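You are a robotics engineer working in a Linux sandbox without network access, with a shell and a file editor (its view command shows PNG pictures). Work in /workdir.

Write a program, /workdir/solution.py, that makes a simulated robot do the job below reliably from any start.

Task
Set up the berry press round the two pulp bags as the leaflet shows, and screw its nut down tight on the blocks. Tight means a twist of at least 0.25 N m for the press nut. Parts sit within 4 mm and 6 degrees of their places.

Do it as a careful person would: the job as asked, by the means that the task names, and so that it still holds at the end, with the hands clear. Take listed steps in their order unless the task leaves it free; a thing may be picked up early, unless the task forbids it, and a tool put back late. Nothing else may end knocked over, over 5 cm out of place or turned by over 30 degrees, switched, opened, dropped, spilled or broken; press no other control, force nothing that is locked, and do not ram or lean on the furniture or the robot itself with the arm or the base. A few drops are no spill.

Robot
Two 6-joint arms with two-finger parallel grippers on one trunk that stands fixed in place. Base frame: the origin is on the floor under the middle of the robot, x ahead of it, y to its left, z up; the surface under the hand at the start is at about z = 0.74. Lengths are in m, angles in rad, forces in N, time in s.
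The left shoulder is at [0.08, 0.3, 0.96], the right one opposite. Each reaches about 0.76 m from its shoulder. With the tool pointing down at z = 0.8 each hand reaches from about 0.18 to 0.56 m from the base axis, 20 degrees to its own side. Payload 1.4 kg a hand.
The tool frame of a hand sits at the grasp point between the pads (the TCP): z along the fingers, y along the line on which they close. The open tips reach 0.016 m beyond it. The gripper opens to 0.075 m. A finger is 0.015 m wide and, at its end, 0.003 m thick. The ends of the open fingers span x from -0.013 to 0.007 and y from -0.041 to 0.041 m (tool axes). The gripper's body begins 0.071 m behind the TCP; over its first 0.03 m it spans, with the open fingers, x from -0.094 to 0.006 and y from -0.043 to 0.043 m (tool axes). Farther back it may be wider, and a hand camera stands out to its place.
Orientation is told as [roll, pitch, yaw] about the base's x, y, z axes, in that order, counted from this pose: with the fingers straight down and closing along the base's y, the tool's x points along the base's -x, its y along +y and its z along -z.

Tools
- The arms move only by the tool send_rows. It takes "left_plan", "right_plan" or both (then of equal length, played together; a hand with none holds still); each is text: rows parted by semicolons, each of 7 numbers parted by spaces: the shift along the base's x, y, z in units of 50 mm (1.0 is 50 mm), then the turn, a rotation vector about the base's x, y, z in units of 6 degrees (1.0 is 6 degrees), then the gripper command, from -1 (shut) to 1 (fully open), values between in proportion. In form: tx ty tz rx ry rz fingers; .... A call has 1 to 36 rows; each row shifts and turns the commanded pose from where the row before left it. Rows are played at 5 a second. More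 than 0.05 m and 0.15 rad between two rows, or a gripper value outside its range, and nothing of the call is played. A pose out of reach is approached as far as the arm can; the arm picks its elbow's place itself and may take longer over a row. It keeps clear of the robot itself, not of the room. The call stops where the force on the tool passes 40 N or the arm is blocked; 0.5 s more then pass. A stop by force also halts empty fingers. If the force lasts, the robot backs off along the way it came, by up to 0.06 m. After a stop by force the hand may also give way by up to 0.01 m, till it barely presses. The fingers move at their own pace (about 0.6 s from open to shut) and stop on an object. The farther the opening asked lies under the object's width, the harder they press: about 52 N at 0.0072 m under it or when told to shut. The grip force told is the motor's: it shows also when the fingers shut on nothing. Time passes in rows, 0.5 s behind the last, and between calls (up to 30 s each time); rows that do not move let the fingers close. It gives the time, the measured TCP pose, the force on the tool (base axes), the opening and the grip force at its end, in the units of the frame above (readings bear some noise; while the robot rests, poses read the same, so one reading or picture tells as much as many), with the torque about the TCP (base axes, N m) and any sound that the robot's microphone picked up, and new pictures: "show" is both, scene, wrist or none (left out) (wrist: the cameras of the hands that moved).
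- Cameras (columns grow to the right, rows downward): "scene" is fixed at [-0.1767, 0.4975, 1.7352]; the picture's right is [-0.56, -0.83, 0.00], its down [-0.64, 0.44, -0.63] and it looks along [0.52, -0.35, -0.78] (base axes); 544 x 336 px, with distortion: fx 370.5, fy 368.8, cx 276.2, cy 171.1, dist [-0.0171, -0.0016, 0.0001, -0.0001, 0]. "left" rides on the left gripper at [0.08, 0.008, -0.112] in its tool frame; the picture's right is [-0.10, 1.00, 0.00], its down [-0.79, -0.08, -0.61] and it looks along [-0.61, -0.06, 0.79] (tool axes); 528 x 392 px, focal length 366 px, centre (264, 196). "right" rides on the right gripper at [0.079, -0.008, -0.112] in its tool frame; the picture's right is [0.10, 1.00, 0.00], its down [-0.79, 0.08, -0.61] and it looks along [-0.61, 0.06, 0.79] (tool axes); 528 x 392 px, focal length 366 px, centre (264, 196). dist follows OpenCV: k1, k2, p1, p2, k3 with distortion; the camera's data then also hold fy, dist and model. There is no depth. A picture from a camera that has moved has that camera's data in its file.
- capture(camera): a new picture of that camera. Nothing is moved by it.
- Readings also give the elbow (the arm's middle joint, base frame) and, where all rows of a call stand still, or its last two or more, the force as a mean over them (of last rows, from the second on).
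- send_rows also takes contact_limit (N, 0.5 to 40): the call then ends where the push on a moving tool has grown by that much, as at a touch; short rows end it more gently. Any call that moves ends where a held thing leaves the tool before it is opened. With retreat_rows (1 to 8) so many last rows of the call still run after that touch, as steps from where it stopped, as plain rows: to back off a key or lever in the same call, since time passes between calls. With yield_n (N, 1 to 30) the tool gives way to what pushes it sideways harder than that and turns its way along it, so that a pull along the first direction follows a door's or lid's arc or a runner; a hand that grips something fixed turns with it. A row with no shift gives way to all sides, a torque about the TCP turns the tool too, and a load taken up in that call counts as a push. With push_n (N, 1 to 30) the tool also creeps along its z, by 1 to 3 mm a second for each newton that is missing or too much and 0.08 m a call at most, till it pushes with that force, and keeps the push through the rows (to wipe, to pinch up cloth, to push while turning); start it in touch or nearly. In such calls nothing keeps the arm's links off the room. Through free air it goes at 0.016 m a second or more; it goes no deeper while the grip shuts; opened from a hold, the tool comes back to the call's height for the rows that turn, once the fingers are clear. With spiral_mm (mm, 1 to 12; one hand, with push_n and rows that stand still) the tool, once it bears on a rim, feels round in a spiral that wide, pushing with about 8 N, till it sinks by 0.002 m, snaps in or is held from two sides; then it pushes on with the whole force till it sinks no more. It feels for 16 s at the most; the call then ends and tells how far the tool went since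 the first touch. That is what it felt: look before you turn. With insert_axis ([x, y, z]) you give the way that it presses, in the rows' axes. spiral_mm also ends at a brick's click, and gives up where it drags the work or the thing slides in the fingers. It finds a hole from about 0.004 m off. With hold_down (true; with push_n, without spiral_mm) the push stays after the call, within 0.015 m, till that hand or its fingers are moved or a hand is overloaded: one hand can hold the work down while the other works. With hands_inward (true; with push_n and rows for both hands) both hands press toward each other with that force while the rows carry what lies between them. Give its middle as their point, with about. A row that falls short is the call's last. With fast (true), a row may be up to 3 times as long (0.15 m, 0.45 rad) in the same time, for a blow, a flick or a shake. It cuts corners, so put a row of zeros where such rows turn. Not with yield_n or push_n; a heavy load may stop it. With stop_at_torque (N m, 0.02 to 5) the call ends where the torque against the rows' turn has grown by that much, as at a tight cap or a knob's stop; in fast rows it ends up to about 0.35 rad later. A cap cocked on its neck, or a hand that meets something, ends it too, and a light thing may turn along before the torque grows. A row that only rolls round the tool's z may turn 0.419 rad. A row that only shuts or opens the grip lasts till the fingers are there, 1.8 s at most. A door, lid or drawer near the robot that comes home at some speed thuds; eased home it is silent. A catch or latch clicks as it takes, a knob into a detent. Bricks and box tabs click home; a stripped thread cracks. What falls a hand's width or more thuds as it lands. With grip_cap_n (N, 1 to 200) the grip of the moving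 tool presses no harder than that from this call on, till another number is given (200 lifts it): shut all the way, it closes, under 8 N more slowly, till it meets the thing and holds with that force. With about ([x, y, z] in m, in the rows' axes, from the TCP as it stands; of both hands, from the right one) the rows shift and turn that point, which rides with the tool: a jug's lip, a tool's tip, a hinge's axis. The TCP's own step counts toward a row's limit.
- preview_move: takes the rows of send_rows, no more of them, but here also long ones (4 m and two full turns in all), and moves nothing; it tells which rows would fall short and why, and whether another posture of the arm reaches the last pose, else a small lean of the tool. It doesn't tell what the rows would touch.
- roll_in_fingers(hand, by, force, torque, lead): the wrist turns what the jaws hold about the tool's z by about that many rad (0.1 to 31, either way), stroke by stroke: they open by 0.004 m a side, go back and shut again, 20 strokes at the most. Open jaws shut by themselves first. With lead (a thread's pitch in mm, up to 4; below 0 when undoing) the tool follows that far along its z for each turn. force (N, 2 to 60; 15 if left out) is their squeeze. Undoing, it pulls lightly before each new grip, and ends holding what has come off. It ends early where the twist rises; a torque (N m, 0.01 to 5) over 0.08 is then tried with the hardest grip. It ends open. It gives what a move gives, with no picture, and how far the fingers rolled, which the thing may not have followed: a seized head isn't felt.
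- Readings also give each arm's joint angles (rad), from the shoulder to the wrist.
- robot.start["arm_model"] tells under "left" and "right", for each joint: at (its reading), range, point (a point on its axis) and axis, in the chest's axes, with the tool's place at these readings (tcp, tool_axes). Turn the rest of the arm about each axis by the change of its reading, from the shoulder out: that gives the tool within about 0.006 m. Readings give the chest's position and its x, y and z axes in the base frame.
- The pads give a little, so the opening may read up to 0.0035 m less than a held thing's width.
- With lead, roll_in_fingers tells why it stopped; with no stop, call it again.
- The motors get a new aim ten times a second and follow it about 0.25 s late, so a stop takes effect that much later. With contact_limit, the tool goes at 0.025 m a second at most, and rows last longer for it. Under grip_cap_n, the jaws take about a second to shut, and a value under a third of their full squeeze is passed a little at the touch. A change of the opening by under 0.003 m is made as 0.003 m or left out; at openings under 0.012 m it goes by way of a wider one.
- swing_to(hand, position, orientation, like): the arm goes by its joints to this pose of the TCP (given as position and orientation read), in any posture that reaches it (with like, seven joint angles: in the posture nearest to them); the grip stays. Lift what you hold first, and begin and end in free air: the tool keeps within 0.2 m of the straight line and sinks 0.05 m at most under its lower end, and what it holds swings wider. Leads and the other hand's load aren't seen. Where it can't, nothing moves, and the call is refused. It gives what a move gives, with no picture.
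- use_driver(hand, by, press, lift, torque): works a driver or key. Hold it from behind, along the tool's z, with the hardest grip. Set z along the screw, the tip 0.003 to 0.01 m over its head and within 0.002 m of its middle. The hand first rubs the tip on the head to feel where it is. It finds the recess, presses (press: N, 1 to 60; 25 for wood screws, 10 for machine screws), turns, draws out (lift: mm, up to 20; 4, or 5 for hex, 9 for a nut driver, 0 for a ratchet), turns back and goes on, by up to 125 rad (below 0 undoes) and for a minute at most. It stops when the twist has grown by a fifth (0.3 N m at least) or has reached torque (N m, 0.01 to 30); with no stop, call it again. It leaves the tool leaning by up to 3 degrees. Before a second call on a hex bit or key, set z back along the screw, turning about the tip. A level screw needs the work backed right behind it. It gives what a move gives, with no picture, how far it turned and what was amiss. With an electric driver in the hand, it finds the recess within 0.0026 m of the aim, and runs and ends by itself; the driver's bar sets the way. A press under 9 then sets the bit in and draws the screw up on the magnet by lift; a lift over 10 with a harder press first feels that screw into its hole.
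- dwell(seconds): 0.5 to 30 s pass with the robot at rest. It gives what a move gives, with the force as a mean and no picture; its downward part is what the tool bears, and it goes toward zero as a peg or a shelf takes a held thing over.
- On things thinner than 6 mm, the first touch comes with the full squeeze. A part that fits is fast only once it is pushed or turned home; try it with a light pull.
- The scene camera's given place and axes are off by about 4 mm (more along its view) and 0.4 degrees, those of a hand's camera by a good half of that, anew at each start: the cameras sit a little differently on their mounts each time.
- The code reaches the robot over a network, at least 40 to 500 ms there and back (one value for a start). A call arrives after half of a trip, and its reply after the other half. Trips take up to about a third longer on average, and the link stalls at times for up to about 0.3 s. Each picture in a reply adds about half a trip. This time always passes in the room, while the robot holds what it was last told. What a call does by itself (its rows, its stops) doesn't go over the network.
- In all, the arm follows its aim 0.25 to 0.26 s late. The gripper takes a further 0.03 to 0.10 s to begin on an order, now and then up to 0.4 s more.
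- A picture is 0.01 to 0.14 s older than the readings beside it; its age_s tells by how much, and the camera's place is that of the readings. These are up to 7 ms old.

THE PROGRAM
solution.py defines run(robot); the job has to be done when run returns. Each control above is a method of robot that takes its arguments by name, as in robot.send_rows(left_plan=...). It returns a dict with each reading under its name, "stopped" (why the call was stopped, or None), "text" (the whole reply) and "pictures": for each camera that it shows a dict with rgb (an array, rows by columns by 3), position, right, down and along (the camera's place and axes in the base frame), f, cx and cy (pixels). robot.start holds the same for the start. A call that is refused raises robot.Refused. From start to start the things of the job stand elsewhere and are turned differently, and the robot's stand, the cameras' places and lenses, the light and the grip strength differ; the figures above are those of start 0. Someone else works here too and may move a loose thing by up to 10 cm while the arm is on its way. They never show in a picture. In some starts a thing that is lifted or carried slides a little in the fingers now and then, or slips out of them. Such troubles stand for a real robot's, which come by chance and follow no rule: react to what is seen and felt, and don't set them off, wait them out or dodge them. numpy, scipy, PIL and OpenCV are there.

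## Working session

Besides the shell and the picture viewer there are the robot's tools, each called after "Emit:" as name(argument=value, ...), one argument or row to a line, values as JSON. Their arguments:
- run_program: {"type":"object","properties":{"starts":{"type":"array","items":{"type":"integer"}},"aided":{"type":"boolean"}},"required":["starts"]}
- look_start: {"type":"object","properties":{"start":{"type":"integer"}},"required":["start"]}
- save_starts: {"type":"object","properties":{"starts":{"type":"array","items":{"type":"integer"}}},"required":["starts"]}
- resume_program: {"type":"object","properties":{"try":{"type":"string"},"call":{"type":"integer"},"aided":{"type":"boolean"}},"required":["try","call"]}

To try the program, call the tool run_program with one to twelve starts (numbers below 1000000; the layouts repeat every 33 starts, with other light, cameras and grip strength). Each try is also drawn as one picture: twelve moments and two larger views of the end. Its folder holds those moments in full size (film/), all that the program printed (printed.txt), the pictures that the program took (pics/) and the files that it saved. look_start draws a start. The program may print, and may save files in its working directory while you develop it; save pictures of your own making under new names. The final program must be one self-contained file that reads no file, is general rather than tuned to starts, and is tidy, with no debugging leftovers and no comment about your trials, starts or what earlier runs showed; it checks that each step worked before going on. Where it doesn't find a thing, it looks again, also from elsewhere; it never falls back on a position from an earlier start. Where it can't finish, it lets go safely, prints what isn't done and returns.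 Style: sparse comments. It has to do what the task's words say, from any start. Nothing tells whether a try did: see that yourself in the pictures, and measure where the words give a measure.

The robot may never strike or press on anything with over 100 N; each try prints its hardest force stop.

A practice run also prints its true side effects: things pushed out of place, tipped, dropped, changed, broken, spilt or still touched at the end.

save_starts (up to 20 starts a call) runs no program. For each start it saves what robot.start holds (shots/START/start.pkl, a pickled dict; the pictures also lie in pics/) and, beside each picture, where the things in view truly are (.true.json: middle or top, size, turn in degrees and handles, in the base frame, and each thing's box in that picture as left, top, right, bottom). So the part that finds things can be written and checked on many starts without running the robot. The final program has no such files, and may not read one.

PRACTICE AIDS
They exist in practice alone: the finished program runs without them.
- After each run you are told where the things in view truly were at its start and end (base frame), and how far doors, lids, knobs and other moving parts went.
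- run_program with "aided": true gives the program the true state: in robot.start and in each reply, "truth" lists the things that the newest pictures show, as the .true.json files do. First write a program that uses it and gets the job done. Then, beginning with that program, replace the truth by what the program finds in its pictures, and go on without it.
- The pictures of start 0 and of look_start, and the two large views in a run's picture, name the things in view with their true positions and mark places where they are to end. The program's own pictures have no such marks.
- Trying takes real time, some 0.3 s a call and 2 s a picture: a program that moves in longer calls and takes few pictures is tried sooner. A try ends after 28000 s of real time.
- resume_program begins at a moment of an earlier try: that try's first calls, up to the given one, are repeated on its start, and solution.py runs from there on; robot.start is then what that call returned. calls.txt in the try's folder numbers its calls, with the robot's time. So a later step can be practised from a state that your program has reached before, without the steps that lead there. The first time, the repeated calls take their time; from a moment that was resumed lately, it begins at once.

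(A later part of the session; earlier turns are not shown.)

```bash
cd /workdir && cat dev/dbg.py && cat solution.py && cat dev/build.sh
```

```text
exec(open('/workdir/dev/lib.py').read())
import traceback, os
class Tap:
    def __init__(s, r): s.r = r; s.start = r.start; s.Refused = r.Refused; s.n = 0; s.truth = {}; s.last = r.start; s.rec = []
    def __getattr__(s, k):
        def f(**kw):
            o = getattr(s.r, k)(**kw); s.n += 1
            if 'left_position' in o: s.last = o
            s.truth = o.get('truth') or s.truth
            return o
        return f
def tilt(G): return round(math.acos(np.clip(-G[2,2],-1,1))/DEG)
def f6(g): return '[%.1f %.1f %.1f|%.1f %.1f %.1f]' % (*(g[:3]*1e3), *(g[3:]/DEG))
def desc(t): T = t.where(); return '%s(%d,%d,%d y%d l%d)' % (t.kind, *np.round(t.middle() * 1e3), yaw_of(T) / DEG, lean_of(T) / DEG)
_trial = trial; LOG = [print]
def trial(scene, shots, kind, T, cov=STANDING):
    r = _trial(scene, shots, kind, T, cov); LOG[0]('    trial', kind, np.round(apply(r[1], SHAPES[kind].centre) * 1e3), 'y%d l%d %.2f' % (yaw_of(r[1]) / DEG, lean_of(r[1]) / DEG, r[0])); return r
_gt = guess_tumbled; JOB = [None]
def packed(shots): return [(sh.arm.side, {a.side: v for a, v in sh.stance.items()}, dict(rgb=sh.view.rgb, f=sh.view.f, cx=sh.view.cx, cy=sh.view.cy)) for sh in shots]
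def guess_tumbled(scene, shots, close_ups, kind, point):
    j = JOB[0]; j.save(); pickle.dump((packed(shots), packed(close_ups), kind, point), open('st/tumbled%03d.pkl' % j.tap.n, 'wb'))
    r = _gt(scene, shots, close_ups, kind, point); j.log('TEXT TUMBLED', kind, point, len(close_ups), '%.2f' % r[0]); return r
class Dbg(Job):
    def __init__(s, robot):
        s.tap = Tap(robot); super().__init__(s.tap); s.t0 = time.time(); s.logf = open('log.txt', 'w'); os.makedirs('ov', exist_ok=True); os.makedirs('st', exist_ok=True)
        s.mot = []; send = s.driver.send; LOG[0] = s.log; JOB[0] = s
        def logged(commands, look=False, **o):
            pre = {a: (a.q.copy(), a.command.copy(), a.bias.copy()) for a in commands}; r = send(commands, look, **o)
            for a, c in commands.items(): s.mot.append(dict(n=s.tap.n, side=a.side, pre=pre[a], cmd=c, q=a.q.copy(), load=a.load and a.load.kind, com=a.load and apply(a.load.T, a.load.shape.centre), F=r.get(a.side + '_mean force', r[a.side + '_contact_force']), M=r[a.side + '_wrist_torque']))
            extra = [l for l in r['text'].split('\n') if 'sound' in l or 'microphone' in l or 'stopped' in l or 'reach' in l or 'left the' in l or 'heard' in l]
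            if extra: s.log('  TEXT', extra)
            return r
        s.driver.send = logged
    def log(s, *a): print('c%d %ds' % (s.tap.n, time.time()-s.t0), *a, file=s.logf, flush=True)
    def see(s, shots):
        before = {t: t.T for t in s.scene.things}
        fits = super().see(shots)
        for sh in shots[:2]:
            cv2.imwrite('ov/%03d_%s.jpg' % (s.tap.n, sh.arm.side), picture(s.scene, sh, 1)[..., ::-1], [1, 92]); cv2.imwrite('ov/%03d_%s_raw.jpg' % (s.tap.n, sh.arm.side), sh.view.rgb[..., ::-1], [1, 97])
        t = getattr(s, 'focus', None)
        if t in fits: s.log('  see', ''.join(sh.arm.side[0] for sh in shots), t.kind, 'n%d e%.2f c%.2f' % (fits[t].count, fits[t].edges, fits[t].colour), f6(gap(before[t], t.T)),
              ' '.join('BAD:%s' % x.kind for x, f in fits.items() if f.bad))
        return fits
    def follow(s, arm, corners, pace, look=False, **o):
        D = getattr(s, 'drops', [])
        if arm.load and arm.load.kind in D and pace > 0.02 and s.tap.n > getattr(s, 'after', 0):
            D.remove(arm.load.kind); path = s.driver.paced(arm, corners, pace); path = path[:s.rand.integers(5, 12)]
            for _ in range(40):
                q = arm.inverse(nudged(arm.forward(path[-1])[3], np.r_[0, 0, 0.03, s.rand.normal(0, 0.55, 3)]))
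                if arm.slack(q) > 0.05 and s.planner.clearance(arm, np.linspace(path[-1], q, 8)[1:], arm.opening + 0.02, (), 0.015, s.planner.other_arm(arm), arm.load).min() > 0.012:
                    path = np.vstack([path, s.driver.paced(arm, [q], 0.03, path[-1])]); break
            s.driver.play({arm: path}, 1, free=False); s.log('TEXT DROP', desc(arm.load)); print('drop', desc(arm.load))
            s.driver.jaws(arm, arm.opening + 0.02, 4); s.driver.jaws(arm, 0, 5)
            if arm.opening < 0.003: s.lose(arm.load, 'slipped')
        r = super().follow(arm, corners, pace, look, **o)
        s.log('  move', arm.side[0], len(corners), f6(gap(arm.hand(np.array(corners[-1])), arm.hand())), 'F', np.round(s.tap.last[arm.side + '_contact_force']), 'op %.1f' % (arm.opening*1e3))
        return r
    def tour(s, jitter):
        shots = super().tour(jitter)
        pickle.dump([(sh.arm.side, {a.side: v for a, v in sh.stance.items()}, dict(rgb=sh.view.rgb, f=sh.view.f, cx=sh.view.cx, cy=sh.view.cy)) for sh in shots], open('st/tour%03d.pkl' % s.tap.n, 'wb')); s.save()
        return shots
    def survey(s):
        s.log('SURVEY'); s.focus = None
        try: super().survey()
        finally: s.log('FOUND', s.scene.table is not None and s.scene.table.ravel(), ' '.join(map(desc, s.scene.things)))
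    def recover(s):
        s.log('RECOVER', getattr(s, 'why', '')); super().recover()
    def guard(s, f, *a):
        s.save()
        try: return f(*a)
        except Setback as e: s.why = str(e); raise
    def install(s, kind): return s.guard(super().install, kind)
    def screw_down(s): return s.guard(super().screw_down)
    def forget(s, thing): s.log('FORGET', desc(thing)); super().forget(thing)
    def pick(s, arm, thing, G, width, *a):
        s.focus = thing
        s.log('PICK', desc(thing), arm.side, 'grip', np.round(G[:3, 3]*1e3), 'tilt', tilt(G), 'width %.1f' % (width*1e3))
        return super().pick(arm, thing, G, width, *a)
    def put(s, arm, sites):
        thing = s.focus = arm.load; site = sites[0]; s.log('PUT', thing.kind, site.side, site.where()[:3, 3], 'cost %.1f' % site.cost)
        super().put(arm, sites)
        R = min((x.rest() for x in sites), key=lambda R: norm(gap(R, thing.T)))
        s.log('RESULT', thing.kind, f6(gap(R, thing.T)), 'misfit %.2f' % misfit(s.scene, thing, site.side) if site.side else 'stop')
    def shove(s, thing):
        s.focus = thing; s.log('SHOVE', desc(thing)); r = super().shove(thing); s.log('SHOVED', r, desc(thing)); return r
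    def set_upright(s, thing):
        s.focus = thing; s.log('SHOVE-UPRIGHT', desc(thing)); r = super().set_upright(thing); s.log('SHOVED', r, desc(thing)); return r
    def stroke(s, nut, hard):
        s.focus = nut; k = len(s.mot); r = super().stroke(nut, hard)
        s.log('STROKE', s.cranking.side[0], 'hard' * hard, r, 'play %.2f' % (s.play(nut) * 1e3), desc(nut), 'F', [int(norm(np.array(m['F']))) for m in s.mot[k:] if len(m['cmd']) == 4]); return r
    def let_go(s, arm, T):
        s.log('  let go', f6(gap(T, arm.load.where()))); return super().let_go(arm, T)
    def save(s):
        pickle.dump(s.mot, open('mot.pkl', 'wb')); d = s.driver
        pickle.dump(dict(call=s.tap.n, arms=[{k: v for k, v in a.__dict__.items() if k not in ('load','view')} for a in s.arms], P=s.scene.P, table=s.scene.table, tone=[d.tone[a] for a in s.arms], hints=s.hints,
                         things=[(t.kind, t.T, t.slot, t.side, t.tries) for t in s.scene.things]), open('st/%03d.pkl' % s.tap.n, 'wb'))
    def load(s, path, live=True):
        o = pickle.load(open(path, 'rb'))
        for a, v, t in zip(s.arms, o['arms'], o['tone']): a.__dict__.update(v); s.driver.tone[a] = t
        s.tap.n = o['call']
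        for a in s.arms:
            if live: s.driver.capture(a)
        s.scene.P, s.scene.table, s.hints = o['P'], o['table'], o.get('hints', s.hints); s.scene.things = []
        for k, T, slot, side, *tries in o['things']:
            t = Thing(k, T, slot); t.side = side; t.tries = (tries or [0])[0]; s.scene.things.append(t)
        s.scene.posture = {a: a.q for a in s.arms}
        if live and len(s.scene.things) >= 14:
            rec = s.recover
            def once(): s.recover = rec
            s.recover = once
def go(robot, start=None, state=None, drops=0, kinds=None, after=0, screw=True):
    if state: robot.start = pickle.load(open('/workdir/shots/%d/start.pkl' % start, 'rb')) if isinstance(start, int) else pickle.load(open(start, 'rb'))
    pickle.dump({k: v for k, v in robot.start.items()}, open('start.pkl', 'wb'))
    j = Dbg(robot)
    try:
        if state: j.load(state)
        j.rand = np.random.default_rng(int(robot.start['pictures']['left']['rgb'].sum())); j.after = after; j.tight = not screw
        j.drops = list(j.rand.choice(kinds or list(PLACES), drops, replace=False))
        j.work(); j.withdraw(); j.report()
        print('misfits', ' '.join('%s %.2f' % (t.kind[:3], misfit(j.scene, t, t.side)) for t in j.scene.things if t.side), '| real %ds' % (time.time() - j.t0))
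    except Exception as e:
        j.log(traceback.format_exc()); print('CRASH', traceback.format_exc()[-500:])
    j.save()
    return j
exec(open('/workdir/dev/dbg.py').read())
def run(robot): go(robot)
#!/bin/bash
# build.sh final|dev
cd /workdir
if [ "$1" = final ]; then cat $(ls src/p[0-9]*.py | sort) | cat -s | python3 -c "
import sys,re
s=sys.stdin.read()
s=re.sub(r'\n+(def |class |# -----)', r'\n\n\n\1', s)
s=re.sub(r'(# -----[^\n]*(?:\n#[^\n]*)*)\n\n\n', r'\1\n\n', s)
sys.stdout.write(s)" > solution.py
else rm -rf /workdir/frozen; printf "exec(open('/workdir/dev/dbg.py').read())\ndef run(robot): go(robot)\n" > solution.py; fi
wc -l solution.py
```

Emit:
run_program(
  starts=[134,176,153,142,144,154,158,159,164,136,139,132],
)

```text
start 134: the program ran to its end; ended at 1841 s after 424 calls; force stops 0; side effects: press staple1 on the floor; picture: runs/036_start134/film.png
truly, at the start (base frame, m): pulp bag middle [0.526, -0.211, 0.771], turned 114.0 degrees; basket half middle [0.72, -0.116, 0.787], turned 87.0 degrees; brass staple middle [0.392, -0.268, 0.766], turned -83.0 degrees; half-round board middle [0.427, 0.126, 0.758], turned 83.0 degrees; press block middle [0.369, -0.387, 0.753], turned -71.0 degrees; pulp bag middle [0.622, 0.169, 0.771], turned 69.0 degrees; basket half middle [0.588, 0.335, 0.787], turned 29.0 degrees; brass staple middle [0.384, -0.203, 0.766], turned -83.0 degrees; half-round board middle [0.428, 0.332, 0.758], turned -47.0 degrees; press block middle [0.5, -0.336, 0.753], turned -115.0 degrees; press nut middle [0.403, 0.001, 0.758], turned 114.0 degrees; staple holder middle [0.388, -0.236, 0.754], turned -83.0 degrees
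truly, at the end (base frame, m): pulp bag middle [0.588, -0.054, 0.816], turned -87.0 degrees; basket half middle [0.591, 0.021, 0.827], turned 88.0 degrees; brass staple middle [0.392, -0.269, 0.766], turned -83.0 degrees; half-round board middle [0.427, 0.126, 0.758], turned 83.0 degrees; press block middle [0.369, -0.387, 0.753], turned -71.0 degrees; pulp bag middle [0.588, 0.015, 0.816], turned 87.0 degrees; basket half middle [0.589, -0.06, 0.827], turned -89.0 degrees; brass staple middle [-0.028, -0.493, 0.022], turned 107.0 degrees; half-round board middle [0.428, 0.332, 0.758], turned -47.0 degrees; press block middle [0.499, -0.347, 0.753], turned -117.0 degrees; press nut middle [0.403, 0.001, 0.758], turned 114.0 degrees; staple holder middle [0.388, -0.236, 0.754], turned -83.0 degrees
Setback: the half slipped from the left hand.
Setback: the half slipped from the right hand.
Setback: the staple can't be put down with this grip.
Setback: the right arm was stopped.
Setback: the staple slipped from the right hand.
Setback: not found: staple.
Setback: not found: staple.
Setback: not found: staple.
Not done: a staple is not in its place; a staple is not in its place; a board is not in its place; a board is not in its place; a block is not in its place; a block is not in its place; a nut is not in its place; the nut is not tight.
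misfits bag 0.86 bag 0.75 hal 0.43 hal 0.48 | real 2697s

start 176: the program ran to its end; ended at 1285 s after 414 calls; force stops 0; side effects: none; picture: runs/036_start176/film.png
truly, at the start (base frame, m): pulp bag middle [0.555, -0.149, 0.771], turned 57.0 degrees; basket half middle [0.57, -0.379, 0.787], turned -53.0 degrees; brass staple middle [0.341, -0.135, 0.766], turned -80.0 degrees; half-round board middle [0.422, 0.219, 0.758], turned 59.0 degrees; press block middle [0.745, -0.079, 0.753], turned -61.0 degrees; pulp bag middle [0.608, 0.213, 0.771], turned 88.0 degrees; basket half middle [0.511, 0.418, 0.787], turned 3.0 degrees; brass staple middle [0.33, -0.07, 0.766], turned -80.0 degrees; half-round board middle [0.338, 0.412, 0.758], turned 168.0 degrees; press block middle [0.425, -0.254, 0.753], turned 94.0 degrees; press nut middle [0.351, 0.045, 0.758], turned -131.0 degrees; staple holder middle [0.336, -0.103, 0.754], turned -80.0 degrees; leaflet middle [0.797, 0.285, 0.873], turned -89.0 degrees
truly, at the end (base frame, m): pulp bag middle [0.541, -0.005, 0.816], turned -88.0 degrees; basket half middle [0.541, -0.008, 0.827], turned -90.0 degrees; brass staple middle [0.457, 0.03, 0.857], turned -89.0 degrees; half-round board middle [0.54, 0.066, 0.865], turned 90.0 degrees; press block middle [0.516, 0.031, 0.896], turned 89.0 degrees; pulp bag middle [0.538, 0.066, 0.816], turned 87.0 degrees; basket half middle [0.54, 0.07, 0.827], turned 90.0 degrees; brass staple middle [0.624, 0.032, 0.857], turned -88.0 degrees; half-round board middle [0.54, -0.005, 0.865], turned -90.0 degrees; press block middle [0.564, 0.031, 0.896], turned 90.0 degrees; press nut middle [0.54, 0.03, 0.927], turned 133.0 degrees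; staple holder middle [0.336, -0.103, 0.754], turned -80.0 degrees
Setback: the bag is not where it was.
Setback: the right arm was stopped.
Setback: the bag slipped from the right hand.
Setback: the half slipped from the right hand.
The press is set up and its nut is tight.
misfits bag 0.56 boa 0.10 boa 0.16 blo 0.32 nut 0.10 sta 0.38 sta 0.34 bag 0.57 hal 0.09 hal 0.32 blo 0.26 | real 2069s

start 153: the program ran to its end; ended at 1393 s after 402 calls; force stops 0; side effects: none; picture: runs/036_start153/film.png
truly, at the start (base frame, m): pulp bag middle [0.478, -0.204, 0.771], turned 103.0 degrees; basket half middle [0.595, -0.366, 0.787], turned 162.0 degrees; brass staple middle [0.323, -0.202, 0.766], turned -87.0 degrees; half-round board middle [0.422, 0.187, 0.758], turned 56.0 degrees; press block middle [0.426, -0.391, 0.753], turned 21.0 degrees; pulp bag middle [0.605, 0.18, 0.771], turned -69.0 degrees; basket half middle [0.541, 0.329, 0.787], turned 92.0 degrees; brass staple middle [0.319, -0.136, 0.766], turned -87.0 degrees; half-round board middle [0.367, 0.352, 0.758], turned 133.0 degrees; press block middle [0.75, -0.133, 0.753], turned 119.0 degrees; press nut middle [0.387, 0.039, 0.758], turned 52.0 degrees; staple holder middle [0.321, -0.169, 0.754], turned -87.0 degrees; leaflet middle [0.824, 0.276, 0.873], turned -79.0 degrees
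truly, at the end (base frame, m): basket half middle [0.541, -0.059, 0.827], turned -90.0 degrees; brass staple middle [0.458, -0.02, 0.857], turned -90.0 degrees; half-round board middle [0.54, 0.016, 0.865], turned 90.0 degrees; press block middle [0.566, -0.021, 0.896], turned 88.0 degrees; pulp bag middle [0.542, -0.055, 0.816], turned -89.0 degrees; basket half middle [0.541, 0.02, 0.827], turned 90.0 degrees; brass staple middle [0.624, -0.02, 0.857], turned -91.0 degrees; half-round board middle [0.54, -0.057, 0.865], turned -90.0 degrees; press block middle [0.516, -0.019, 0.896], turned -90.0 degrees; press nut middle [0.54, -0.02, 0.927], turned 27.0 degrees; staple holder middle [0.322, -0.169, 0.754], turned -87.0 degrees
Setback: the nut slipped from the right hand.
The press is set up and its nut is tight.
misfits bag 0.67 bag 0.74 boa 0.08 boa 0.15 blo 0.42 sta 0.21 sta 0.25 hal 0.24 hal 0.18 blo 0.30 nut 0.02 | real 2194s

start 142: the program ran to its end; ended at 1692 s after 529 calls; force stops 0; side effects: none; picture: runs/036_start142/film.png
truly, at the start (base frame, m): pulp bag middle [0.623, -0.148, 0.771], turned 180.0 degrees; basket half middle [0.536, -0.282, 0.787], turned -94.0 degrees; brass staple middle [0.315, -0.168, 0.766], turned -108.0 degrees; half-round board middle [0.336, 0.164, 0.758], turned 103.0 degrees; press block middle [0.34, -0.266, 0.753], turned 57.0 degrees; pulp bag middle [0.525, 0.113, 0.771], turned 71.0 degrees; basket half middle [0.498, 0.345, 0.787], turned -46.0 degrees; brass staple middle [0.335, -0.106, 0.766], turned -108.0 degrees; half-round board middle [0.325, 0.31, 0.758], turned -175.0 degrees; press block middle [0.403, -0.406, 0.753], turned 162.0 degrees; press nut middle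 [0.312, 0.043, 0.758], turned -95.0 degrees; staple holder middle [0.325, -0.137, 0.754], turned -108.0 degrees; leaflet middle [0.741, 0.237, 0.873], turned -82.0 degrees
truly, at the end (base frame, m): pulp bag middle [0.493, -0.058, 0.816], turned -89.0 degrees; basket half middle [0.491, -0.059, 0.827], turned -90.0 degrees; brass staple middle [0.407, -0.019, 0.857], turned -93.0 degrees; half-round board middle [0.489, 0.015, 0.865], turned 90.0 degrees; press block middle [0.468, -0.018, 0.896], turned 88.0 degrees; basket half middle [0.492, 0.02, 0.827], turned 90.0 degrees; brass staple middle [0.575, -0.019, 0.857], turned -94.0 degrees; half-round board middle [0.488, -0.055, 0.865], turned -91.0 degrees; press block middle [0.515, -0.02, 0.896], turned -91.0 degrees; press nut middle [0.49, -0.02, 0.927], turned -138.0 degrees; staple holder middle [0.325, -0.137, 0.754], turned -108.0 degrees
Setback: the right arm can't reach.
Setback: the bag doesn't go down.
Setback: the bag is not where it was.
The press is set up and its nut is tight.
misfits bag 0.61 boa 0.36 boa 0.51 blo 0.24 blo 0.56 nut 0.09 sta 0.81 sta 0.19 bag 0.60 hal 0.38 hal 0.31 | real 2678s

start 144: the program ran to its end; ended at 1307 s after 427 calls; force stops 0; side effects: none; picture: runs/036_start144/film.png
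truly, at the start (base frame, m): pulp bag middle [0.689, -0.211, 0.771], turned -21.0 degrees; basket half middle [0.532, -0.44, 0.787], turned -137.0 degrees; brass staple middle [0.276, -0.25, 0.766], turned -96.0 degrees; half-round board middle [0.384, 0.116, 0.758], turned 73.0 degrees; press block middle [0.367, -0.294, 0.753], turned -51.0 degrees; pulp bag middle [0.553, 0.06, 0.771], turned 93.0 degrees; basket half middle [0.535, 0.23, 0.787], turned 171.0 degrees; brass staple middle [0.282, -0.185, 0.766], turned -96.0 degrees; half-round board middle [0.402, 0.238, 0.758], turned 78.0 degrees; press block middle [0.364, -0.439, 0.753], turned 129.0 degrees; press nut middle [0.304, -0.075, 0.758], turned 141.0 degrees; staple holder middle [0.279, -0.217, 0.754], turned -96.0 degrees; leaflet middle [0.774, 0.119, 0.873], turned -78.0 degrees; red airlock middle [0.47, 0.729, 0.78], turned -90.0 degrees
truly, at the end (base frame, m): pulp bag middle [0.487, -0.155, 0.816], turned -87.0 degrees; basket half middle [0.489, -0.159, 0.827], turned -90.0 degrees; brass staple middle [0.406, -0.12, 0.857], turned -89.0 degrees; half-round board middle [0.49, -0.085, 0.865], turned 90.0 degrees; press block middle [0.513, -0.12, 0.896], turned -91.0 degrees; pulp bag middle [0.488, -0.083, 0.816], turned 87.0 degrees; basket half middle [0.488, -0.08, 0.827], turned 90.0 degrees; brass staple middle [0.572, -0.12, 0.857], turned -89.0 degrees; half-round board middle [0.489, -0.157, 0.865], turned -91.0 degrees; press block middle [0.467, -0.12, 0.896], turned 90.0 degrees; press nut middle [0.49, -0.12, 0.927], turned 149.0 degrees; staple holder middle [0.279, -0.217, 0.754], turned -96.0 degrees
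The press is set up and its nut is tight.
misfits bag 0.71 boa 0.18 boa 0.39 blo 0.28 blo 0.30 nut 0.06 sta 0.19 sta 0.27 bag 0.68 hal 0.29 hal 0.39 | real 2188s

start 154: the program ran to its end; ended at 1838 s after 471 calls; force stops 0; side effects: none; picture: runs/036_start154/film.png
truly, at the start (base frame, m): pulp bag middle [0.603, -0.148, 0.771], turned 17.0 degrees; basket half middle [0.557, -0.346, 0.787], turned -174.0 degrees; brass staple middle [0.277, -0.258, 0.766], turned -94.0 degrees; half-round board middle [0.33, 0.131, 0.758], turned -89.0 degrees; press block middle [0.337, -0.473, 0.753], turned -67.0 degrees; pulp bag middle [0.51, 0.147, 0.771], turned -80.0 degrees; basket half middle [0.508, 0.362, 0.787], turned 47.0 degrees; brass staple middle [0.281, -0.192, 0.766], turned -94.0 degrees; half-round board middle [0.336, 0.28, 0.758], turned -135.0 degrees; press block middle [0.482, -0.356, 0.753], turned -91.0 degrees; press nut middle [0.342, 0.021, 0.758], turned 167.0 degrees; staple holder middle [0.279, -0.225, 0.754], turned -94.0 degrees; leaflet middle [0.768, 0.19, 0.873], turned -80.0 degrees
truly, at the end (base frame, m): basket half middle [0.491, -0.06, 0.827], turned -90.0 degrees; brass staple middle [0.408, -0.021, 0.857], turned -91.0 degrees; half-round board middle [0.49, 0.015, 0.865], turned 90.0 degrees; press block middle [0.467, -0.02, 0.896], turned 89.0 degrees; pulp bag middle [0.49, -0.056, 0.816], turned -87.0 degrees; basket half middle [0.491, 0.02, 0.827], turned 90.0 degrees; brass staple middle [0.575, -0.019, 0.857], turned -90.0 degrees; half-round board middle [0.488, -0.055, 0.865], turned -90.0 degrees; press block middle [0.513, -0.019, 0.896], turned -91.0 degrees; press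 nut middle [0.49, -0.02, 0.927], turned 153.0 degrees; staple holder middle [0.279, -0.225, 0.754], turned -94.0 degrees
Setback: the board slipped from the right hand.
The press is set up and its nut is tight.
misfits bag 0.63 boa 0.58 blo 0.39 blo 0.31 nut 0.09 sta 0.20 sta 0.26 bag 0.68 hal 0.31 hal 0.22 boa 0.20 | real 2988s

start 158: the program ran to its end; ended at 1448 s after 477 calls; force stops 0; side effects: none; picture: runs/036_start158/film.png
truly, at the start (base frame, m): pulp bag middle [0.691, -0.234, 0.771], turned -3.0 degrees; basket half middle [0.53, -0.277, 0.787], turned -108.0 degrees; brass staple middle [0.387, -0.348, 0.766], turned -82.0 degrees; half-round board middle [0.392, 0.11, 0.758], turned -103.0 degrees; press block middle [0.641, -0.401, 0.753], turned 144.0 degrees; pulp bag middle [0.562, 0.122, 0.771], turned 144.0 degrees; basket half middle [0.452, 0.338, 0.787], turned -121.0 degrees; brass staple middle [0.377, -0.282, 0.766], turned -82.0 degrees; half-round board middle [0.384, 0.211, 0.758], turned -84.0 degrees; press block middle [0.391, -0.155, 0.753], turned 176.0 degrees; press nut middle [0.335, -0.036, 0.758], turned 72.0 degrees; staple holder middle [0.382, -0.315, 0.754], turned -82.0 degrees; leaflet middle [0.785, 0.227, 0.873], turned -78.0 degrees
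truly, at the end (base frame, m): pulp bag middle [0.539, -0.035, 0.816], turned 88.0 degrees; basket half middle [0.541, -0.11, 0.827], turned -90.0 degrees; brass staple middle [0.624, -0.07, 0.857], turned -91.0 degrees; half-round board middle [0.54, -0.105, 0.865], turned -90.0 degrees; press block middle [0.517, -0.069, 0.896], turned -91.0 degrees; pulp bag middle [0.542, -0.104, 0.816], turned -89.0 degrees; basket half middle [0.541, -0.031, 0.827], turned 90.0 degrees; brass staple middle [0.458, -0.07, 0.857], turned -91.0 degrees; half-round board middle [0.541, -0.035, 0.865], turned 90.0 degrees; press block middle [0.565, -0.069, 0.896], turned -91.0 degrees; press nut middle [0.54, -0.07, 0.927], turned 33.0 degrees; staple holder middle [0.382, -0.315, 0.754], turned -82.0 degrees
Setback: the bag doesn't go down.
The press is set up and its nut is tight.
misfits bag 0.50 boa 0.20 boa 0.23 blo 0.27 blo 0.31 nut 0.05 sta 0.44 sta 0.15 bag 0.69 hal 0.25 hal 0.22 | real 2407s

start 159: the program ran to its end; ended at 1582 s after 504 calls; force stops 0; side effects: none; picture: runs/036_start159/film.png
truly, at the start (base frame, m): pulp bag middle [0.683, -0.072, 0.771], turned 173.0 degrees; basket half middle [0.601, -0.373, 0.787], turned 6.0 degrees; brass staple middle [0.396, -0.111, 0.766], turned -74.0 degrees; half-round board middle [0.351, 0.229, 0.758], turned 27.0 degrees; press block middle [0.443, -0.402, 0.753], turned -15.0 degrees; pulp bag middle [0.486, 0.229, 0.771], turned 119.0 degrees; basket half middle [0.562, 0.345, 0.787], turned 87.0 degrees; brass staple middle [0.378, -0.048, 0.766], turned -74.0 degrees; half-round board middle [0.452, 0.468, 0.758], turned -110.0 degrees; press block middle [0.378, -0.222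, 0.753], turned -105.0 degrees; press nut middle [0.393, 0.078, 0.758], turned -137.0 degrees; staple holder middle [0.387, -0.079, 0.754], turned -74.0 degrees; leaflet middle [0.803, 0.337, 0.873], turned -87.0 degrees
truly, at the end (base frame, m): pulp bag middle [0.539, -0.006, 0.816], turned -89.0 degrees; basket half middle [0.538, -0.01, 0.827], turned -90.0 degrees; brass staple middle [0.621, 0.03, 0.857], turned -91.0 degrees; half-round board middle [0.541, 0.064, 0.865], turned 90.0 degrees; press block middle [0.515, 0.03, 0.896], turned 89.0 degrees; basket half middle [0.539, 0.07, 0.827], turned 89.0 degrees; brass staple middle [0.455, 0.031, 0.857], turned -91.0 degrees; half-round board middle [0.54, -0.006, 0.865], turned -90.0 degrees; press block middle [0.564, 0.028, 0.896], turned -90.0 degrees; press nut middle [0.54, 0.03, 0.927], turned -173.0 degrees; staple holder middle [0.387, -0.08, 0.754], turned -74.0 degrees
The press is set up and its nut is tight.
misfits bag 0.68 boa 0.29 boa 0.10 blo 0.24 blo 0.50 nut 0.05 sta 0.15 sta 0.16 bag 0.65 hal 0.41 hal 0.24 | real 2398s

start 164: the program ran to its end; ended at 1442 s after 421 calls; force stops 0; side effects: none; picture: runs/036_start164/film.png
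truly, at the start (base frame, m): pulp bag middle [0.608, -0.01, 0.771], turned -41.0 degrees; basket half middle [0.525, -0.284, 0.787], turned 4.0 degrees; brass staple middle [0.459, -0.101, 0.766], turned -103.0 degrees; half-round board middle [0.371, 0.327, 0.758], turned -148.0 degrees; press block middle [0.35, -0.272, 0.753], turned 75.0 degrees; pulp bag middle [0.578, 0.317, 0.771], turned 78.0 degrees; basket half middle [0.553, 0.514, 0.787], turned -150.0 degrees; half-round board middle [0.396, 0.49, 0.758], turned 86.0 degrees; press block middle [0.427, -0.228, 0.753], turned 109.0 degrees; press nut middle [0.383, 0.128, 0.758], turned -27.0 degrees; staple holder middle [0.467, -0.069, 0.754], turned -103.0 degrees; leaflet middle [0.806, 0.426, 0.873], turned -81.0 degrees
truly, at the end (base frame, m): pulp bag middle [0.538, 0.095, 0.816], turned -88.0 degrees; basket half middle [0.54, 0.091, 0.827], turned -90.0 degrees; brass staple middle [0.456, 0.131, 0.857], turned -90.0 degrees; half-round board middle [0.54, 0.094, 0.865], turned -90.0 degrees; press block middle [0.516, 0.131, 0.896], turned 89.0 degrees; basket half middle [0.541, 0.17, 0.827], turned 89.0 degrees; brass staple middle [0.624, 0.13, 0.857], turned -91.0 degrees; half-round board middle [0.54, 0.167, 0.865], turned 90.0 degrees; press block middle [0.564, 0.128, 0.896], turned 90.0 degrees; press nut middle [0.54, 0.13, 0.927], turned -45.0 degrees; staple holder middle [0.467, -0.069, 0.754], turned -103.0 degrees
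Setback: the board is not where it was.
Setback: the left arm was stopped.
Setback: the left arm was stopped.
The press is set up and its nut is tight.
misfits bag 0.85 bag 0.52 boa 0.22 blo 0.28 blo 0.31 nut 0.04 sta 0.14 sta 0.16 hal 0.23 hal 0.11 boa 0.19 | real 2210s

start 136: the program ran to its end; ended at 1153 s after 403 calls; force stops 0; side effects: none; picture: runs/036_start136/film.png
truly, at the start (base frame, m): pulp bag middle [0.501, -0.27, 0.771], turned 70.0 degrees; basket half middle [0.624, -0.43, 0.787], turned -57.0 degrees; brass staple middle [0.389, -0.254, 0.766], turned -74.0 degrees; half-round board middle [0.425, 0.132, 0.758], turned -164.0 degrees; press block middle [0.286, -0.42, 0.753], turned 88.0 degrees; pulp bag middle [0.547, 0.073, 0.771], turned 88.0 degrees; basket half middle [0.548, 0.242, 0.787], turned 2.0 degrees; brass staple middle [0.371, -0.191, 0.766], turned -74.0 degrees; half-round board middle [0.394, 0.313, 0.758], turned -155.0 degrees; press block middle [0.428, -0.429, 0.753], turned -91.0 degrees; press nut middle [0.317, -0.061, 0.758], turned -42.0 degrees; staple holder middle [0.38, -0.222, 0.754], turned -74.0 degrees; leaflet middle [0.779, 0.222, 0.873], turned -81.0 degrees
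truly, at the end (base frame, m): basket half middle [0.49, -0.11, 0.827], turned -90.0 degrees; brass staple middle [0.574, -0.069, 0.857], turned -90.0 degrees; half-round board middle [0.491, -0.035, 0.865], turned 90.0 degrees; press block middle [0.513, -0.071, 0.896], turned 89.0 degrees; pulp bag middle [0.487, -0.106, 0.816], turned -88.0 degrees; basket half middle [0.49, -0.03, 0.827], turned 90.0 degrees; brass staple middle [0.406, -0.069, 0.857], turned -90.0 degrees; half-round board middle [0.489, -0.106, 0.865], turned -90.0 degrees; press block middle [0.466, -0.071, 0.896], turned 90.0 degrees; press nut middle [0.49, -0.07, 0.927], turned -171.0 degrees; staple holder middle [0.38, -0.222, 0.754], turned -74.0 degrees
Setback: the half is not where it was.
Setback: the board slipped from the left hand.
The press is set up and its nut is tight.
misfits bag 0.84 bag 0.83 boa 0.25 blo 0.21 blo 0.33 nut 0.04 sta 0.34 sta 0.30 hal 0.11 hal 0.11 boa 0.25 | real 1976s

start 139: the program ran to its end; ended at 1296 s after 395 calls; force stops 0; side effects: none; picture: runs/036_start139/film.png
truly, at the start (base frame, m): pulp bag middle [0.424, -0.256, 0.771], turned 39.0 degrees; basket half middle [0.534, -0.445, 0.787], turned -146.0 degrees; brass staple middle [0.228, -0.287, 0.766], turned -102.0 degrees; half-round board middle [0.277, 0.151, 0.758], turned -78.0 degrees; press block middle [0.236, -0.399, 0.753], turned -91.0 degrees; pulp bag middle [0.486, 0.093, 0.771], turned -32.0 degrees; basket half middle [0.465, 0.304, 0.787], turned 98.0 degrees; half-round board middle [0.28, 0.289, 0.758], turned 146.0 degrees; press block middle [0.346, -0.46, 0.753], turned -31.0 degrees; press nut middle [0.288, 0.002, 0.758],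 turned 77.0 degrees; staple holder middle [0.235, -0.255, 0.754], turned -102.0 degrees; leaflet middle [0.7, 0.162, 0.873], turned -90.0 degrees
truly, at the end (base frame, m): basket half middle [0.441, -0.11, 0.827], turned -90.0 degrees; brass staple middle [0.358, -0.07, 0.857], turned -92.0 degrees; half-round board middle [0.44, -0.105, 0.865], turned -90.0 degrees; press block middle [0.465, -0.07, 0.896], turned 90.0 degrees; pulp bag middle [0.439, -0.105, 0.816], turned -90.0 degrees; basket half middle [0.442, -0.031, 0.827], turned 90.0 degrees; brass staple middle [0.525, -0.07, 0.857], turned -92.0 degrees; half-round board middle [0.44, -0.035, 0.865], turned 90.0 degrees; press block middle [0.415, -0.07, 0.896], turned 90.0 degrees; press nut middle [0.44, -0.07, 0.927], turned 28.0 degrees; staple holder middle [0.236, -0.255, 0.754], turned -102.0 degrees
Setback: the right arm was stopped.
Setback: the block slipped from the right hand.
The press is set up and its nut is tight.
misfits bag 0.54 bag 0.47 boa 0.16 boa 0.13 blo 0.32 nut 0.11 sta 0.17 sta 0.34 hal 0.21 hal 0.38 blo 0.22 | real 2128s

start 132: the program ran to its end; ended at 1142 s after 387 calls; force stops 0; side effects: none; picture: runs/036_start132/film.png
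truly, at the start (base frame, m): pulp bag middle [0.599, -0.063, 0.771], turned -63.0 degrees; basket half middle [0.405, -0.395, 0.787], turned -22.0 degrees; brass staple middle [0.378, -0.218, 0.766], turned -86.0 degrees; half-round board middle [0.283, 0.182, 0.758], turned -121.0 degrees; press block middle [0.277, -0.225, 0.753], turned -76.0 degrees; pulp bag middle [0.565, 0.147, 0.771], turned 44.0 degrees; basket half middle [0.453, 0.357, 0.787], turned 7.0 degrees; brass staple middle [0.374, -0.152, 0.766], turned -86.0 degrees; half-round board middle [0.31, 0.388, 0.758], turned -17.0 degrees; press block middle [0.475, -0.201, 0.753], turned 152.0 degrees; press nut middle [0.332, 0.041, 0.758], turned -142.0 degrees; staple holder middle [0.376, -0.185, 0.754], turned -86.0 degrees; leaflet middle [0.769, 0.327, 0.873], turned -87.0 degrees
truly, at the end (base frame, m): pulp bag middle [0.488, -0.005, 0.816], turned -87.0 degrees; basket half middle [0.489, -0.011, 0.827], turned -90.0 degrees; brass staple middle [0.405, 0.029, 0.857], turned -90.0 degrees; half-round board middle [0.491, 0.066, 0.865], turned 90.0 degrees; press block middle [0.515, 0.029, 0.896], turned -93.0 degrees; basket half middle [0.489, 0.069, 0.827], turned 90.0 degrees; brass staple middle [0.572, 0.029, 0.857], turned -89.0 degrees; half-round board middle [0.488, -0.004, 0.865], turned -90.0 degrees; press block middle [0.465, 0.031, 0.896], turned -91.0 degrees; press nut middle [0.49, 0.03, 0.927], turned 162.0 degrees; staple holder middle [0.377, -0.186, 0.754], turned -86.0 degrees
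Setback: the bag is not where it was.
The press is set up and its nut is tight.
misfits bag 0.83 boa 0.43 boa 0.44 blo 0.27 blo 0.44 nut 0.06 sta 0.22 sta 0.14 bag 0.82 hal 0.24 hal 0.29 | real 1922s
```

```bash
cd /workdir && cat dev/lg.sh && grep -n -v -E "trial|  move|  see" runs/036_start134/log.txt | cut -c1-260 | head -70
```

```text
#!/bin/bash
# lg.sh run [from to]  : outline, or all lines between two calls
f=$(ls -d /workdir/runs/$1*)/log.txt
if [ -z "$2" ]; then grep -E 'PICK|RESULT|RECOVER|FORGET|TEXT|SHOVE|Error|STROKE . hard' $f | sed -E 's/ +/ /g; s/ [0-9]+s / /; s/ width.*//; s/\. / /g' | cut -c1-${W:-150}
else awk -v a=$2 -v b=$3 '{c=substr($1,2)+0; if(c>=a&&c<=b)print}' $f | sed -E 's/ +/ /g; s/ [0-9]+s / /; s/\. / /g' | cut -c1-${W:-170}; fi
1:c0 0s RECOVER 
2:c0 0s SURVEY
44:c6 90s FOUND [ 0.33  -0.625  1.01   0.59 ] press(594,-22,836 y0 l0) leaflet(876,309,873 y-80 l0) bag(533,-213,771 y114 l0) bag(629,168,771 y69 l0) holder(395,-237,754 y96 l0) board(436,331,758 y-47 l0) board(434,125,758 y83 l0) block(376,-389,753 y-70 l0) b
45:c6 94s PICK bag(629,168,771 y69 l0) left grip [34. 34. 42.] tilt 49 width 47.2
56:c13 129s PUT bag 1 [ 0.598 -0.022  0.785] cost 0.0
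69:c20 165s   let go [0.0 0.0 0.5|0.4 0.4 -0.0]
77:c26 192s RESULT bag [-3.9 0.3 -0.5|1.7 0.0 -3.2] misfit 0.60
78:c26 196s PICK bag(534,-214,771 y114 l0) right grip [36.  6. 43.] tilt 7 width 52.0
88:c32 219s PUT bag None [ 0.456 -0.203  0.74 ] cost 0.0
102:c43 277s   let go [0.0 0.0 1.0|0.2 0.1 -0.0]
106:c47 289s RESULT bag [0.7 1.2 0.8|1.9 0.5 -0.2] stop
107:c47 291s PICK bag(493,-199,772 y5 l1) right grip [ 34. -34.  42.] tilt 49 width 47.2
117:c54 332s PUT bag -1 [ 0.598 -0.022  0.785] cost 0.0
134:c63 399s   let go [0.0 0.0 0.2|-0.1 0.1 0.0]
142:c69 428s RESULT bag [-7.0 1.1 1.0|0.7 1.6 2.2] misfit 1.23
143:c69 429s PICK bag(594,-57,817 y-87 l1) right grip [ 35. -26.  50.] tilt 49 width 49.9
153:c75 464s PUT bag -1 [ 0.599 -0.022  0.785] cost 0.0
170:c85 521s   let go [0.0 0.0 -0.0|-0.2 -0.1 0.0]
174:c89 539s RESULT bag [-3.2 1.3 1.4|1.1 1.1 2.5] misfit 0.49
175:c89 540s PICK half(599,334,788 y29 l0) left grip [69. 16. 97.] tilt 42 width 8.6
184:c94 576s PUT half 1 [ 0.599 -0.022  0.78 ] cost 0.0
185:c95 585s   TEXT ['stopped in row 11 (left hand): the held thing left the tool; the commanded pose is now the measured one']
186:c95 585s FORGET half(590,206,863 y53 l13)
187:c95 585s RECOVER the half slipped from the left hand
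188:c95 585s SURVEY
223:c102 652s FOUND [ 0.33  -0.625  1.01   0.59 ] press(595,-22,836 y0 l0) leaflet(878,308,873 y-80 l0) bag(597,-57,817 y-87 l0) bag(597,13,816 y86 l1) holder(397,-237,754 y96 l0) board(438,330,759 y-47 l0) board(436,125,758 y83 l0) block(378,-389,753 y-70 l0)
224:c102 652s PICK half(730,-117,787 y87 l0) right grip [58. 41. 96.] tilt 56 width 8.6
237:c111 707s PUT half 1 [ 0.6   -0.022  0.779] cost 0.0
238:c112 728s   TEXT ['heard: thud', 'stopped in row 7 (right hand): the held thing left the tool; the commanded pose is now the measured one']
239:c112 728s FORGET half(705,-124,948 y87 l1)
240:c112 728s RECOVER the half slipped from the right hand
241:c112 728s SURVEY
276:c119 797s FOUND [ 0.33  -0.625  1.01   0.59 ] press(596,-22,836 y0 l0) leaflet(878,308,873 y-80 l0) bag(597,-57,817 y-87 l1) bag(597,13,816 y86 l1) holder(397,-237,754 y96 l0) board(438,331,759 y-47 l0) board(436,125,758 y83 l0) block(378,-389,753 y-70 l0)
277:c119 798s SHOVE-UPRIGHT half(659,310,775 y-70 l90)
278:c119 800s PICK half(659,310,775 y-70 l90) left grip [24. 68. 17.] tilt 141 width 10.9
293:c128 878s   let go [0.0 0.0 0.0|0.0 0.0 0.0]
297:c132 891s SHOVED True half(523,212,781 y105 l84)
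298:c132 891s FORGET half(523,212,781 y105 l84)
299:c132 891s SURVEY
310:c139 947s FOUND [ 0.33  -0.625  1.01   0.59 ] press(596,-22,836 y0 l0) leaflet(878,308,873 y-80 l0) bag(597,-57,817 y-87 l2) bag(597,13,816 y86 l1) holder(397,-238,754 y96 l0) board(438,331,759 y-47 l0) board(437,125,758 y83 l0) block(378,-389,754 y-70 l1)
311:c139 951s PICK half(520,209,775 y142 l90) left grip [12. 70. 91.] tilt 77 width 8.6
322:c147 983s PUT half None [ 0.454 -0.206  0.74 ] cost 0.0
334:c158 1056s   let go [0.0 0.0 0.2|-0.1 -0.0 0.0]
338:c162 1067s RESULT half [0.6 0.5 0.5|-0.1 -0.2 -0.4] stop
339:c162 1068s PICK half(496,-205,788 y0 l0) right grip [ 69. -16.  98.] tilt 35 width 8.6
348:c167 1097s PUT half -1 [ 0.6   -0.022  0.779] cost 0.0
362:c175 1148s   let go [0.0 0.0 1.7|-0.0 0.1 0.0]
366:c179 1161s RESULT half [-0.9 -0.3 0.7|-0.1 -0.1 0.1] misfit 0.30
367:c179 1162s SHOVE-UPRIGHT half(687,-361,775 y1 l89)
368:c179 1164s PICK half(687,-361,775 y1 l89) right grip [14. 70. 28.] tilt 67 width 11.2
381:c187 1209s   let go [0.0 0.0 0.0|0.0 0.0 0.0]
385:c191 1222s SHOVED True half(561,-240,811 y91 l28)
386:c191 1222s FORGET half(561,-240,811 y91 l28)
387:c191 1222s SURVEY
418:c198 1263s FOUND [ 0.33  -0.625  1.01   0.59 ] press(595,-22,836 y0 l0) leaflet(878,308,873 y-81 l0) bag(597,-56,817 y-87 l1) bag(597,13,816 y86 l1) holder(397,-237,754 y96 l0) board(438,331,759 y-47 l0) board(436,125,758 y83 l0) block(377,-388,754 y-70 l1
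419:c198 1265s SHOVE-UPRIGHT half(531,-244,775 y16 l89)
420:c198 1267s PICK half(531,-244,775 y16 l89) right grip [14. 70. 28.] tilt 67 width 11.2
432:c205 1313s   let go [0.0 0.0 0.0|0.0 0.0 0.0]
436:c209 1325s SHOVED True half(563,-242,801 y84 l22)
437:c209 1325s FORGET half(563,-242,801 y84 l22)
438:c209 1325s SURVEY
457:c216 1364s FOUND [ 0.33  -0.625  1.01   0.59 ] press(595,-22,836 y0 l0) leaflet(878,308,873 y-81 l0) bag(597,-56,817 y-87 l1) bag(597,13,817 y86 l1) holder(397,-237,754 y96 l0) board(438,331,759 y-47 l0) board(436,125,758 y82 l0) block(377,-389,753 y-70 l0
458:c216 1364s PICK half(537,-268,787 y77 l0) right grip [58. 41. 97.] tilt 42 width 8.6
467:c221 1388s PUT half 1 [ 0.599 -0.022  0.779] cost 0.0
483:c231 1444s   let go [0.0 0.0 0.4|-0.0 -0.2 -0.0]
487:c235 1454s RESULT half [-0.1 1.3 0.5|-0.0 -0.2 -2.0] misfit 0.45
488:c235 1471s PICK staple(393,-205,766 y96 l0) right grip [ 0.  4. 47.] tilt 56 width 33.6
498:c242 1501s PUT staple 1 [ 0.683 -0.022  0.851] cost 3.0
508:c248 1539s RECOVER the staple can't be put down with this grip
510:c249 1546s PUT staple None [ 0.393 -0.205  0.749] cost 0.0
```

```bash
cd /workdir && W=220 dev/lg.sh 036_start134 235 300 | grep -v trial | head -120
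```

```text
c235 see rl half n1144 e0.64 c0.85 [-0.2 0.5 0.5|-0.0 -0.1 -0.3] 
c235 RESULT half [-0.1 1.3 0.5|-0.0 -0.2 -2.0] misfit 0.45
c235 PICK staple(393,-205,766 y96 l0) right grip [ 0 4 47.] tilt 56 width 33.6
c236 move l 1 [-1.9 0.0 0.5|0.3 0.5 0.1] F [ 2 -0 -2.] op 0.0
c237 move r 2 [-0.9 -1.9 1.8|-0.0 -0.1 -0.4] F [ 1 1 -2.] op 53.7
c237 see r staple n58 e0.78 c0.90 [-1.2 -0.3 -0.1|-0.0 0.0 -0.6] 
c238 move r 4 [1.2 -1.2 1.8|0.0 -0.5 -0.1] F [-1 1 -2.] op 53.7
c239 move r 4 [-0.2 -1.3 -0.9|-0.1 -0.1 -0.0] F [1 1 3.] op 53.7
c239 see r staple n75 e0.77 c0.92 [0.2 0.1 0.1|-0.0 0.1 -0.1] 
c240 move r 4 [1.3 0.6 1.1|-0.1 -0.2 0.1] F [ 2 -0 -2.] op 53.7
c242 move r 4 [0.4 0.9 1.2|-0.1 0.1 -0.0] F [ 1 -0 -5.] op 33.4
c242 see r staple n142 e0.72 c0.92 [-0.9 0.1 1.4|0.2 -2.1 0.3] 
c242 PUT staple 1 [ 0.683 -0.022 0.851] cost 3.0
c244 move r 3 [-0.7 2.2 -2.0|-0.0 0.4 0.3] F [-9 -4 -1.] op 33.4
c244 see r staple n101 e0.74 c0.91 [-0.3 0.0 0.4|0.2 -1.2 0.0] 
c245 move l 1 [-1.4 -2.8 -1.9|0.4 0.3 -0.0] F [ 4 -1 2.] op 0.0
c246 see rl staple n157 e0.71 c0.85 [-0.0 -0.1 -0.1|-0.0 -0.5 -0.2] 
c246 see rl staple n158 e0.70 c0.85 [-0.4 -0.1 0.3|-0.1 -1.9 -0.4] 
c247 move r 2 [-4.5 -1.2 -1.3|-0.5 0.7 -0.1] F [-2 0 2.] op 33.4
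c247 see r staple n133 e0.74 c0.90 [-0.3 0.0 0.3|-0.3 -0.7 -0.1] 
c248 move r 2 [-2.2 -0.8 -0.9|-0.2 0.0 -0.1] F [-4 -2 2.] op 33.4
c248 see r staple n134 e0.73 c0.90 [-0.3 0.0 0.3|-0.2 -0.7 -0.1] 
c248 RECOVER the staple can't be put down with this grip
c249 move r 4 [1.8 -2.2 -0.4|-0.2 0.3 -0.2] F [ 9 4 -1.] op 33.4
c249 PUT staple None [ 0.393 -0.205 0.749] cost 0.0
c250 move r 2 [0.9 -0.9 1.1|-0.2 0.4 -0.3] F [ 3 2 -2.] op 33.4
c250 see r staple n139 e0.73 c0.90 [-0.1 0.0 0.1|0.1 -0.3 0.1] 
c251 move l 1 [3.7 0.8 -1.8|0.6 -0.0 0.5] F [ 0 -0 3.] op 0.0
c252 see rl staple n179 e0.64 c0.80 [-0.2 -0.0 0.3|-0.0 -0.4 -0.0] 
c252 see rl staple n176 e0.66 c0.80 [-0.4 -0.0 0.5|0.1 -1.1 0.1] 
c253 move r 4 [-0.5 -0.9 -1.1|-0.1 0.3 -0.2] F [-1 -0 2.] op 33.4
c254 see rl staple n176 e0.66 c0.82 [-0.0 0.0 0.0|-0.0 -0.3 -0.0] 
c254 see rl staple n174 e0.65 c0.82 [-0.2 0.0 0.2|0.1 -1.1 0.1] 
c255 move r 4 [0.7 -0.5 0.5|0.1 -0.2 -0.0] F [-0 0 -5.] op 33.4
c256 move r 4 [0.2 -1.0 0.8|-0.1 0.1 -0.2] F [ 0 -0 3.] op 33.4
c257 see rl staple n106 e0.75 c0.85 [-0.2 -0.0 0.2|0.0 -0.3 0.0] 
c257 let go [-0.0 0.0 6.0|-0.1 -0.1 -0.0]
c258 move r 1 [0.3 -0.0 0.1|-0.0 -0.0 0.1] F [-3 -1 0.] op 33.4
c260 move r 4 [1.3 -0.8 0.9|-0.0 -0.0 -0.1] F [ 0 0 -3.] op 42.4
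c261 see rl staple n74 e0.72 c0.79 [-0.8 -0.5 0.2|0.0 -0.4 2.0] 
c261 RESULT staple [0.0 -1.0 0.2|0.0 -0.5 1.7] stop
c262 move r 4 [0.8 -0.3 -0.8|0.0 -0.1 -0.1] F [ 0 -0 -4.] op 42.4
c262 SURVEY
c263 move l 1 [-1.8 -1.5 -3.0|0.3 -0.3 0.5] F [4 0 3.] op 0.0
c264 move r 1 [3.3 0.6 -0.4|-0.3 -0.3 0.4] F [-3 1 -3.] op 0.0
c270 FOUND [ 0.33 -0.625 1.01 0.59 ] press(595,-22,836 y0 l0) leaflet(878,308,873 y-81 l0) bag(597,-56,817 y-87 l1) bag(597,13,817 y86 l2) holder(395,-238,754 y97 l0) board(438,331,759 y-47 l0) board(437,125,758 y82 l0) 
c270 PICK staple(392,-206,766 y98 l0) right grip [ 0 4 47.] tilt 56 width 33.6
c271 move l 1 [1.5 -0.2 0.4|0.6 -0.1 -0.1] F [-3 -2 -3.] op 0.0
c272 move r 1 [-3.1 -0.9 -0.6|-0.2 0.5 0.0] F [ 2 0 -1.] op 53.2
c272 see r staple n72 e0.79 c0.89 [-0.7 -0.0 -0.3|-0.1 0.5 0.4] 
c273 move r 4 [-1.2 -1.5 -0.1|-0.1 0.0 -0.4] F [0 0 3.] op 53.2
c273 see r staple n74 e0.73 c0.93 [0.4 0.0 0.1|-0.1 -0.9 -0.3] 
c274 move r 4 [-1.4 0.2 0.8|0.1 0.3 0.1] F [0 0 3.] op 53.2
c276 move r 4 [1.2 -1.3 -0.1|0.2 -0.3 -0.3] F [-1 0 -4.] op 33.4
c276 see r staple n138 e0.71 c0.93 [-0.5 0.2 0.9|0.3 -1.8 0.6] 
c276 see r staple n135 e0.74 c0.91 [-1.0 0.2 1.3|0.4 -3.8 0.5] 
c276 PUT staple 1 [ 0.682 -0.021 0.851] cost 3.0
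c278 TEXT ['heard: thud, thud', 'stopped in row 6 (right hand): the held thing left the tool; the commanded pose is now the measured one']
c278 RECOVER the right arm was stopped
c279 FORGET staple(427,-187,893 y97 l4)
c279 RECOVER the right arm was stopped
c279 SURVEY
c280 move r 1 [-1.6 -0.7 -0.2|-0.1 0.4 -0.1] F [-2 2 -2.] op 0.0
c287 move l 1 [2.1 -2.0 1.3|-0.6 -0.2 0.9] F [-2 -1 -0.] op 0.0
c288 move l 1 [4.1 1.9 -0.2|2.0 0.0 -0.2] F [2 4 1.] op 0.0
c289 move l 1 [-1.9 0.6 0.7|0.7 -0.1 -0.1] F [4 2 3.] op 0.0
c290 move r 1 [-1.5 0.9 -0.8|-0.1 0.2 -0.2] F [-2 1 -3.] op 0.0
c290 TEXT TUMBLED staple [0.348 0.57 0.91 ] 2 0.45
c291 move l 1 [-0.4 1.3 -1.6|0.5 0.1 -0.3] F [-5 -2 -2.] op 0.0
c292 move l 1 [-0.9 -0.6 -0.9|-1.0 1.5 1.0] F [ 1 -0 2.] op 0.0
c293 move l 1 [3.8 1.5 -0.9|1.2 -1.5 -0.2] F [5 0 2.] op 0.0
c293 TEXT TUMBLED staple [0.412 0.554 0.886] 2 0.45
c294 move l 1 [1.7 1.8 -3.8|-0.1 0.1 -0.6] F [-1 -1 0.] op 0.0
c295 move l 1 [-3.2 -2.2 -0.8|-1.8 1.3 0.5] F [-5 1 -2.] op 0.0
c296 move l 1 [-0.7 1.5 -0.2|1.2 -1.1 -0.2] F [3 1 2.] op 0.0
c296 TEXT TUMBLED staple [0.34 0.53 0.926] 2 0.45
```

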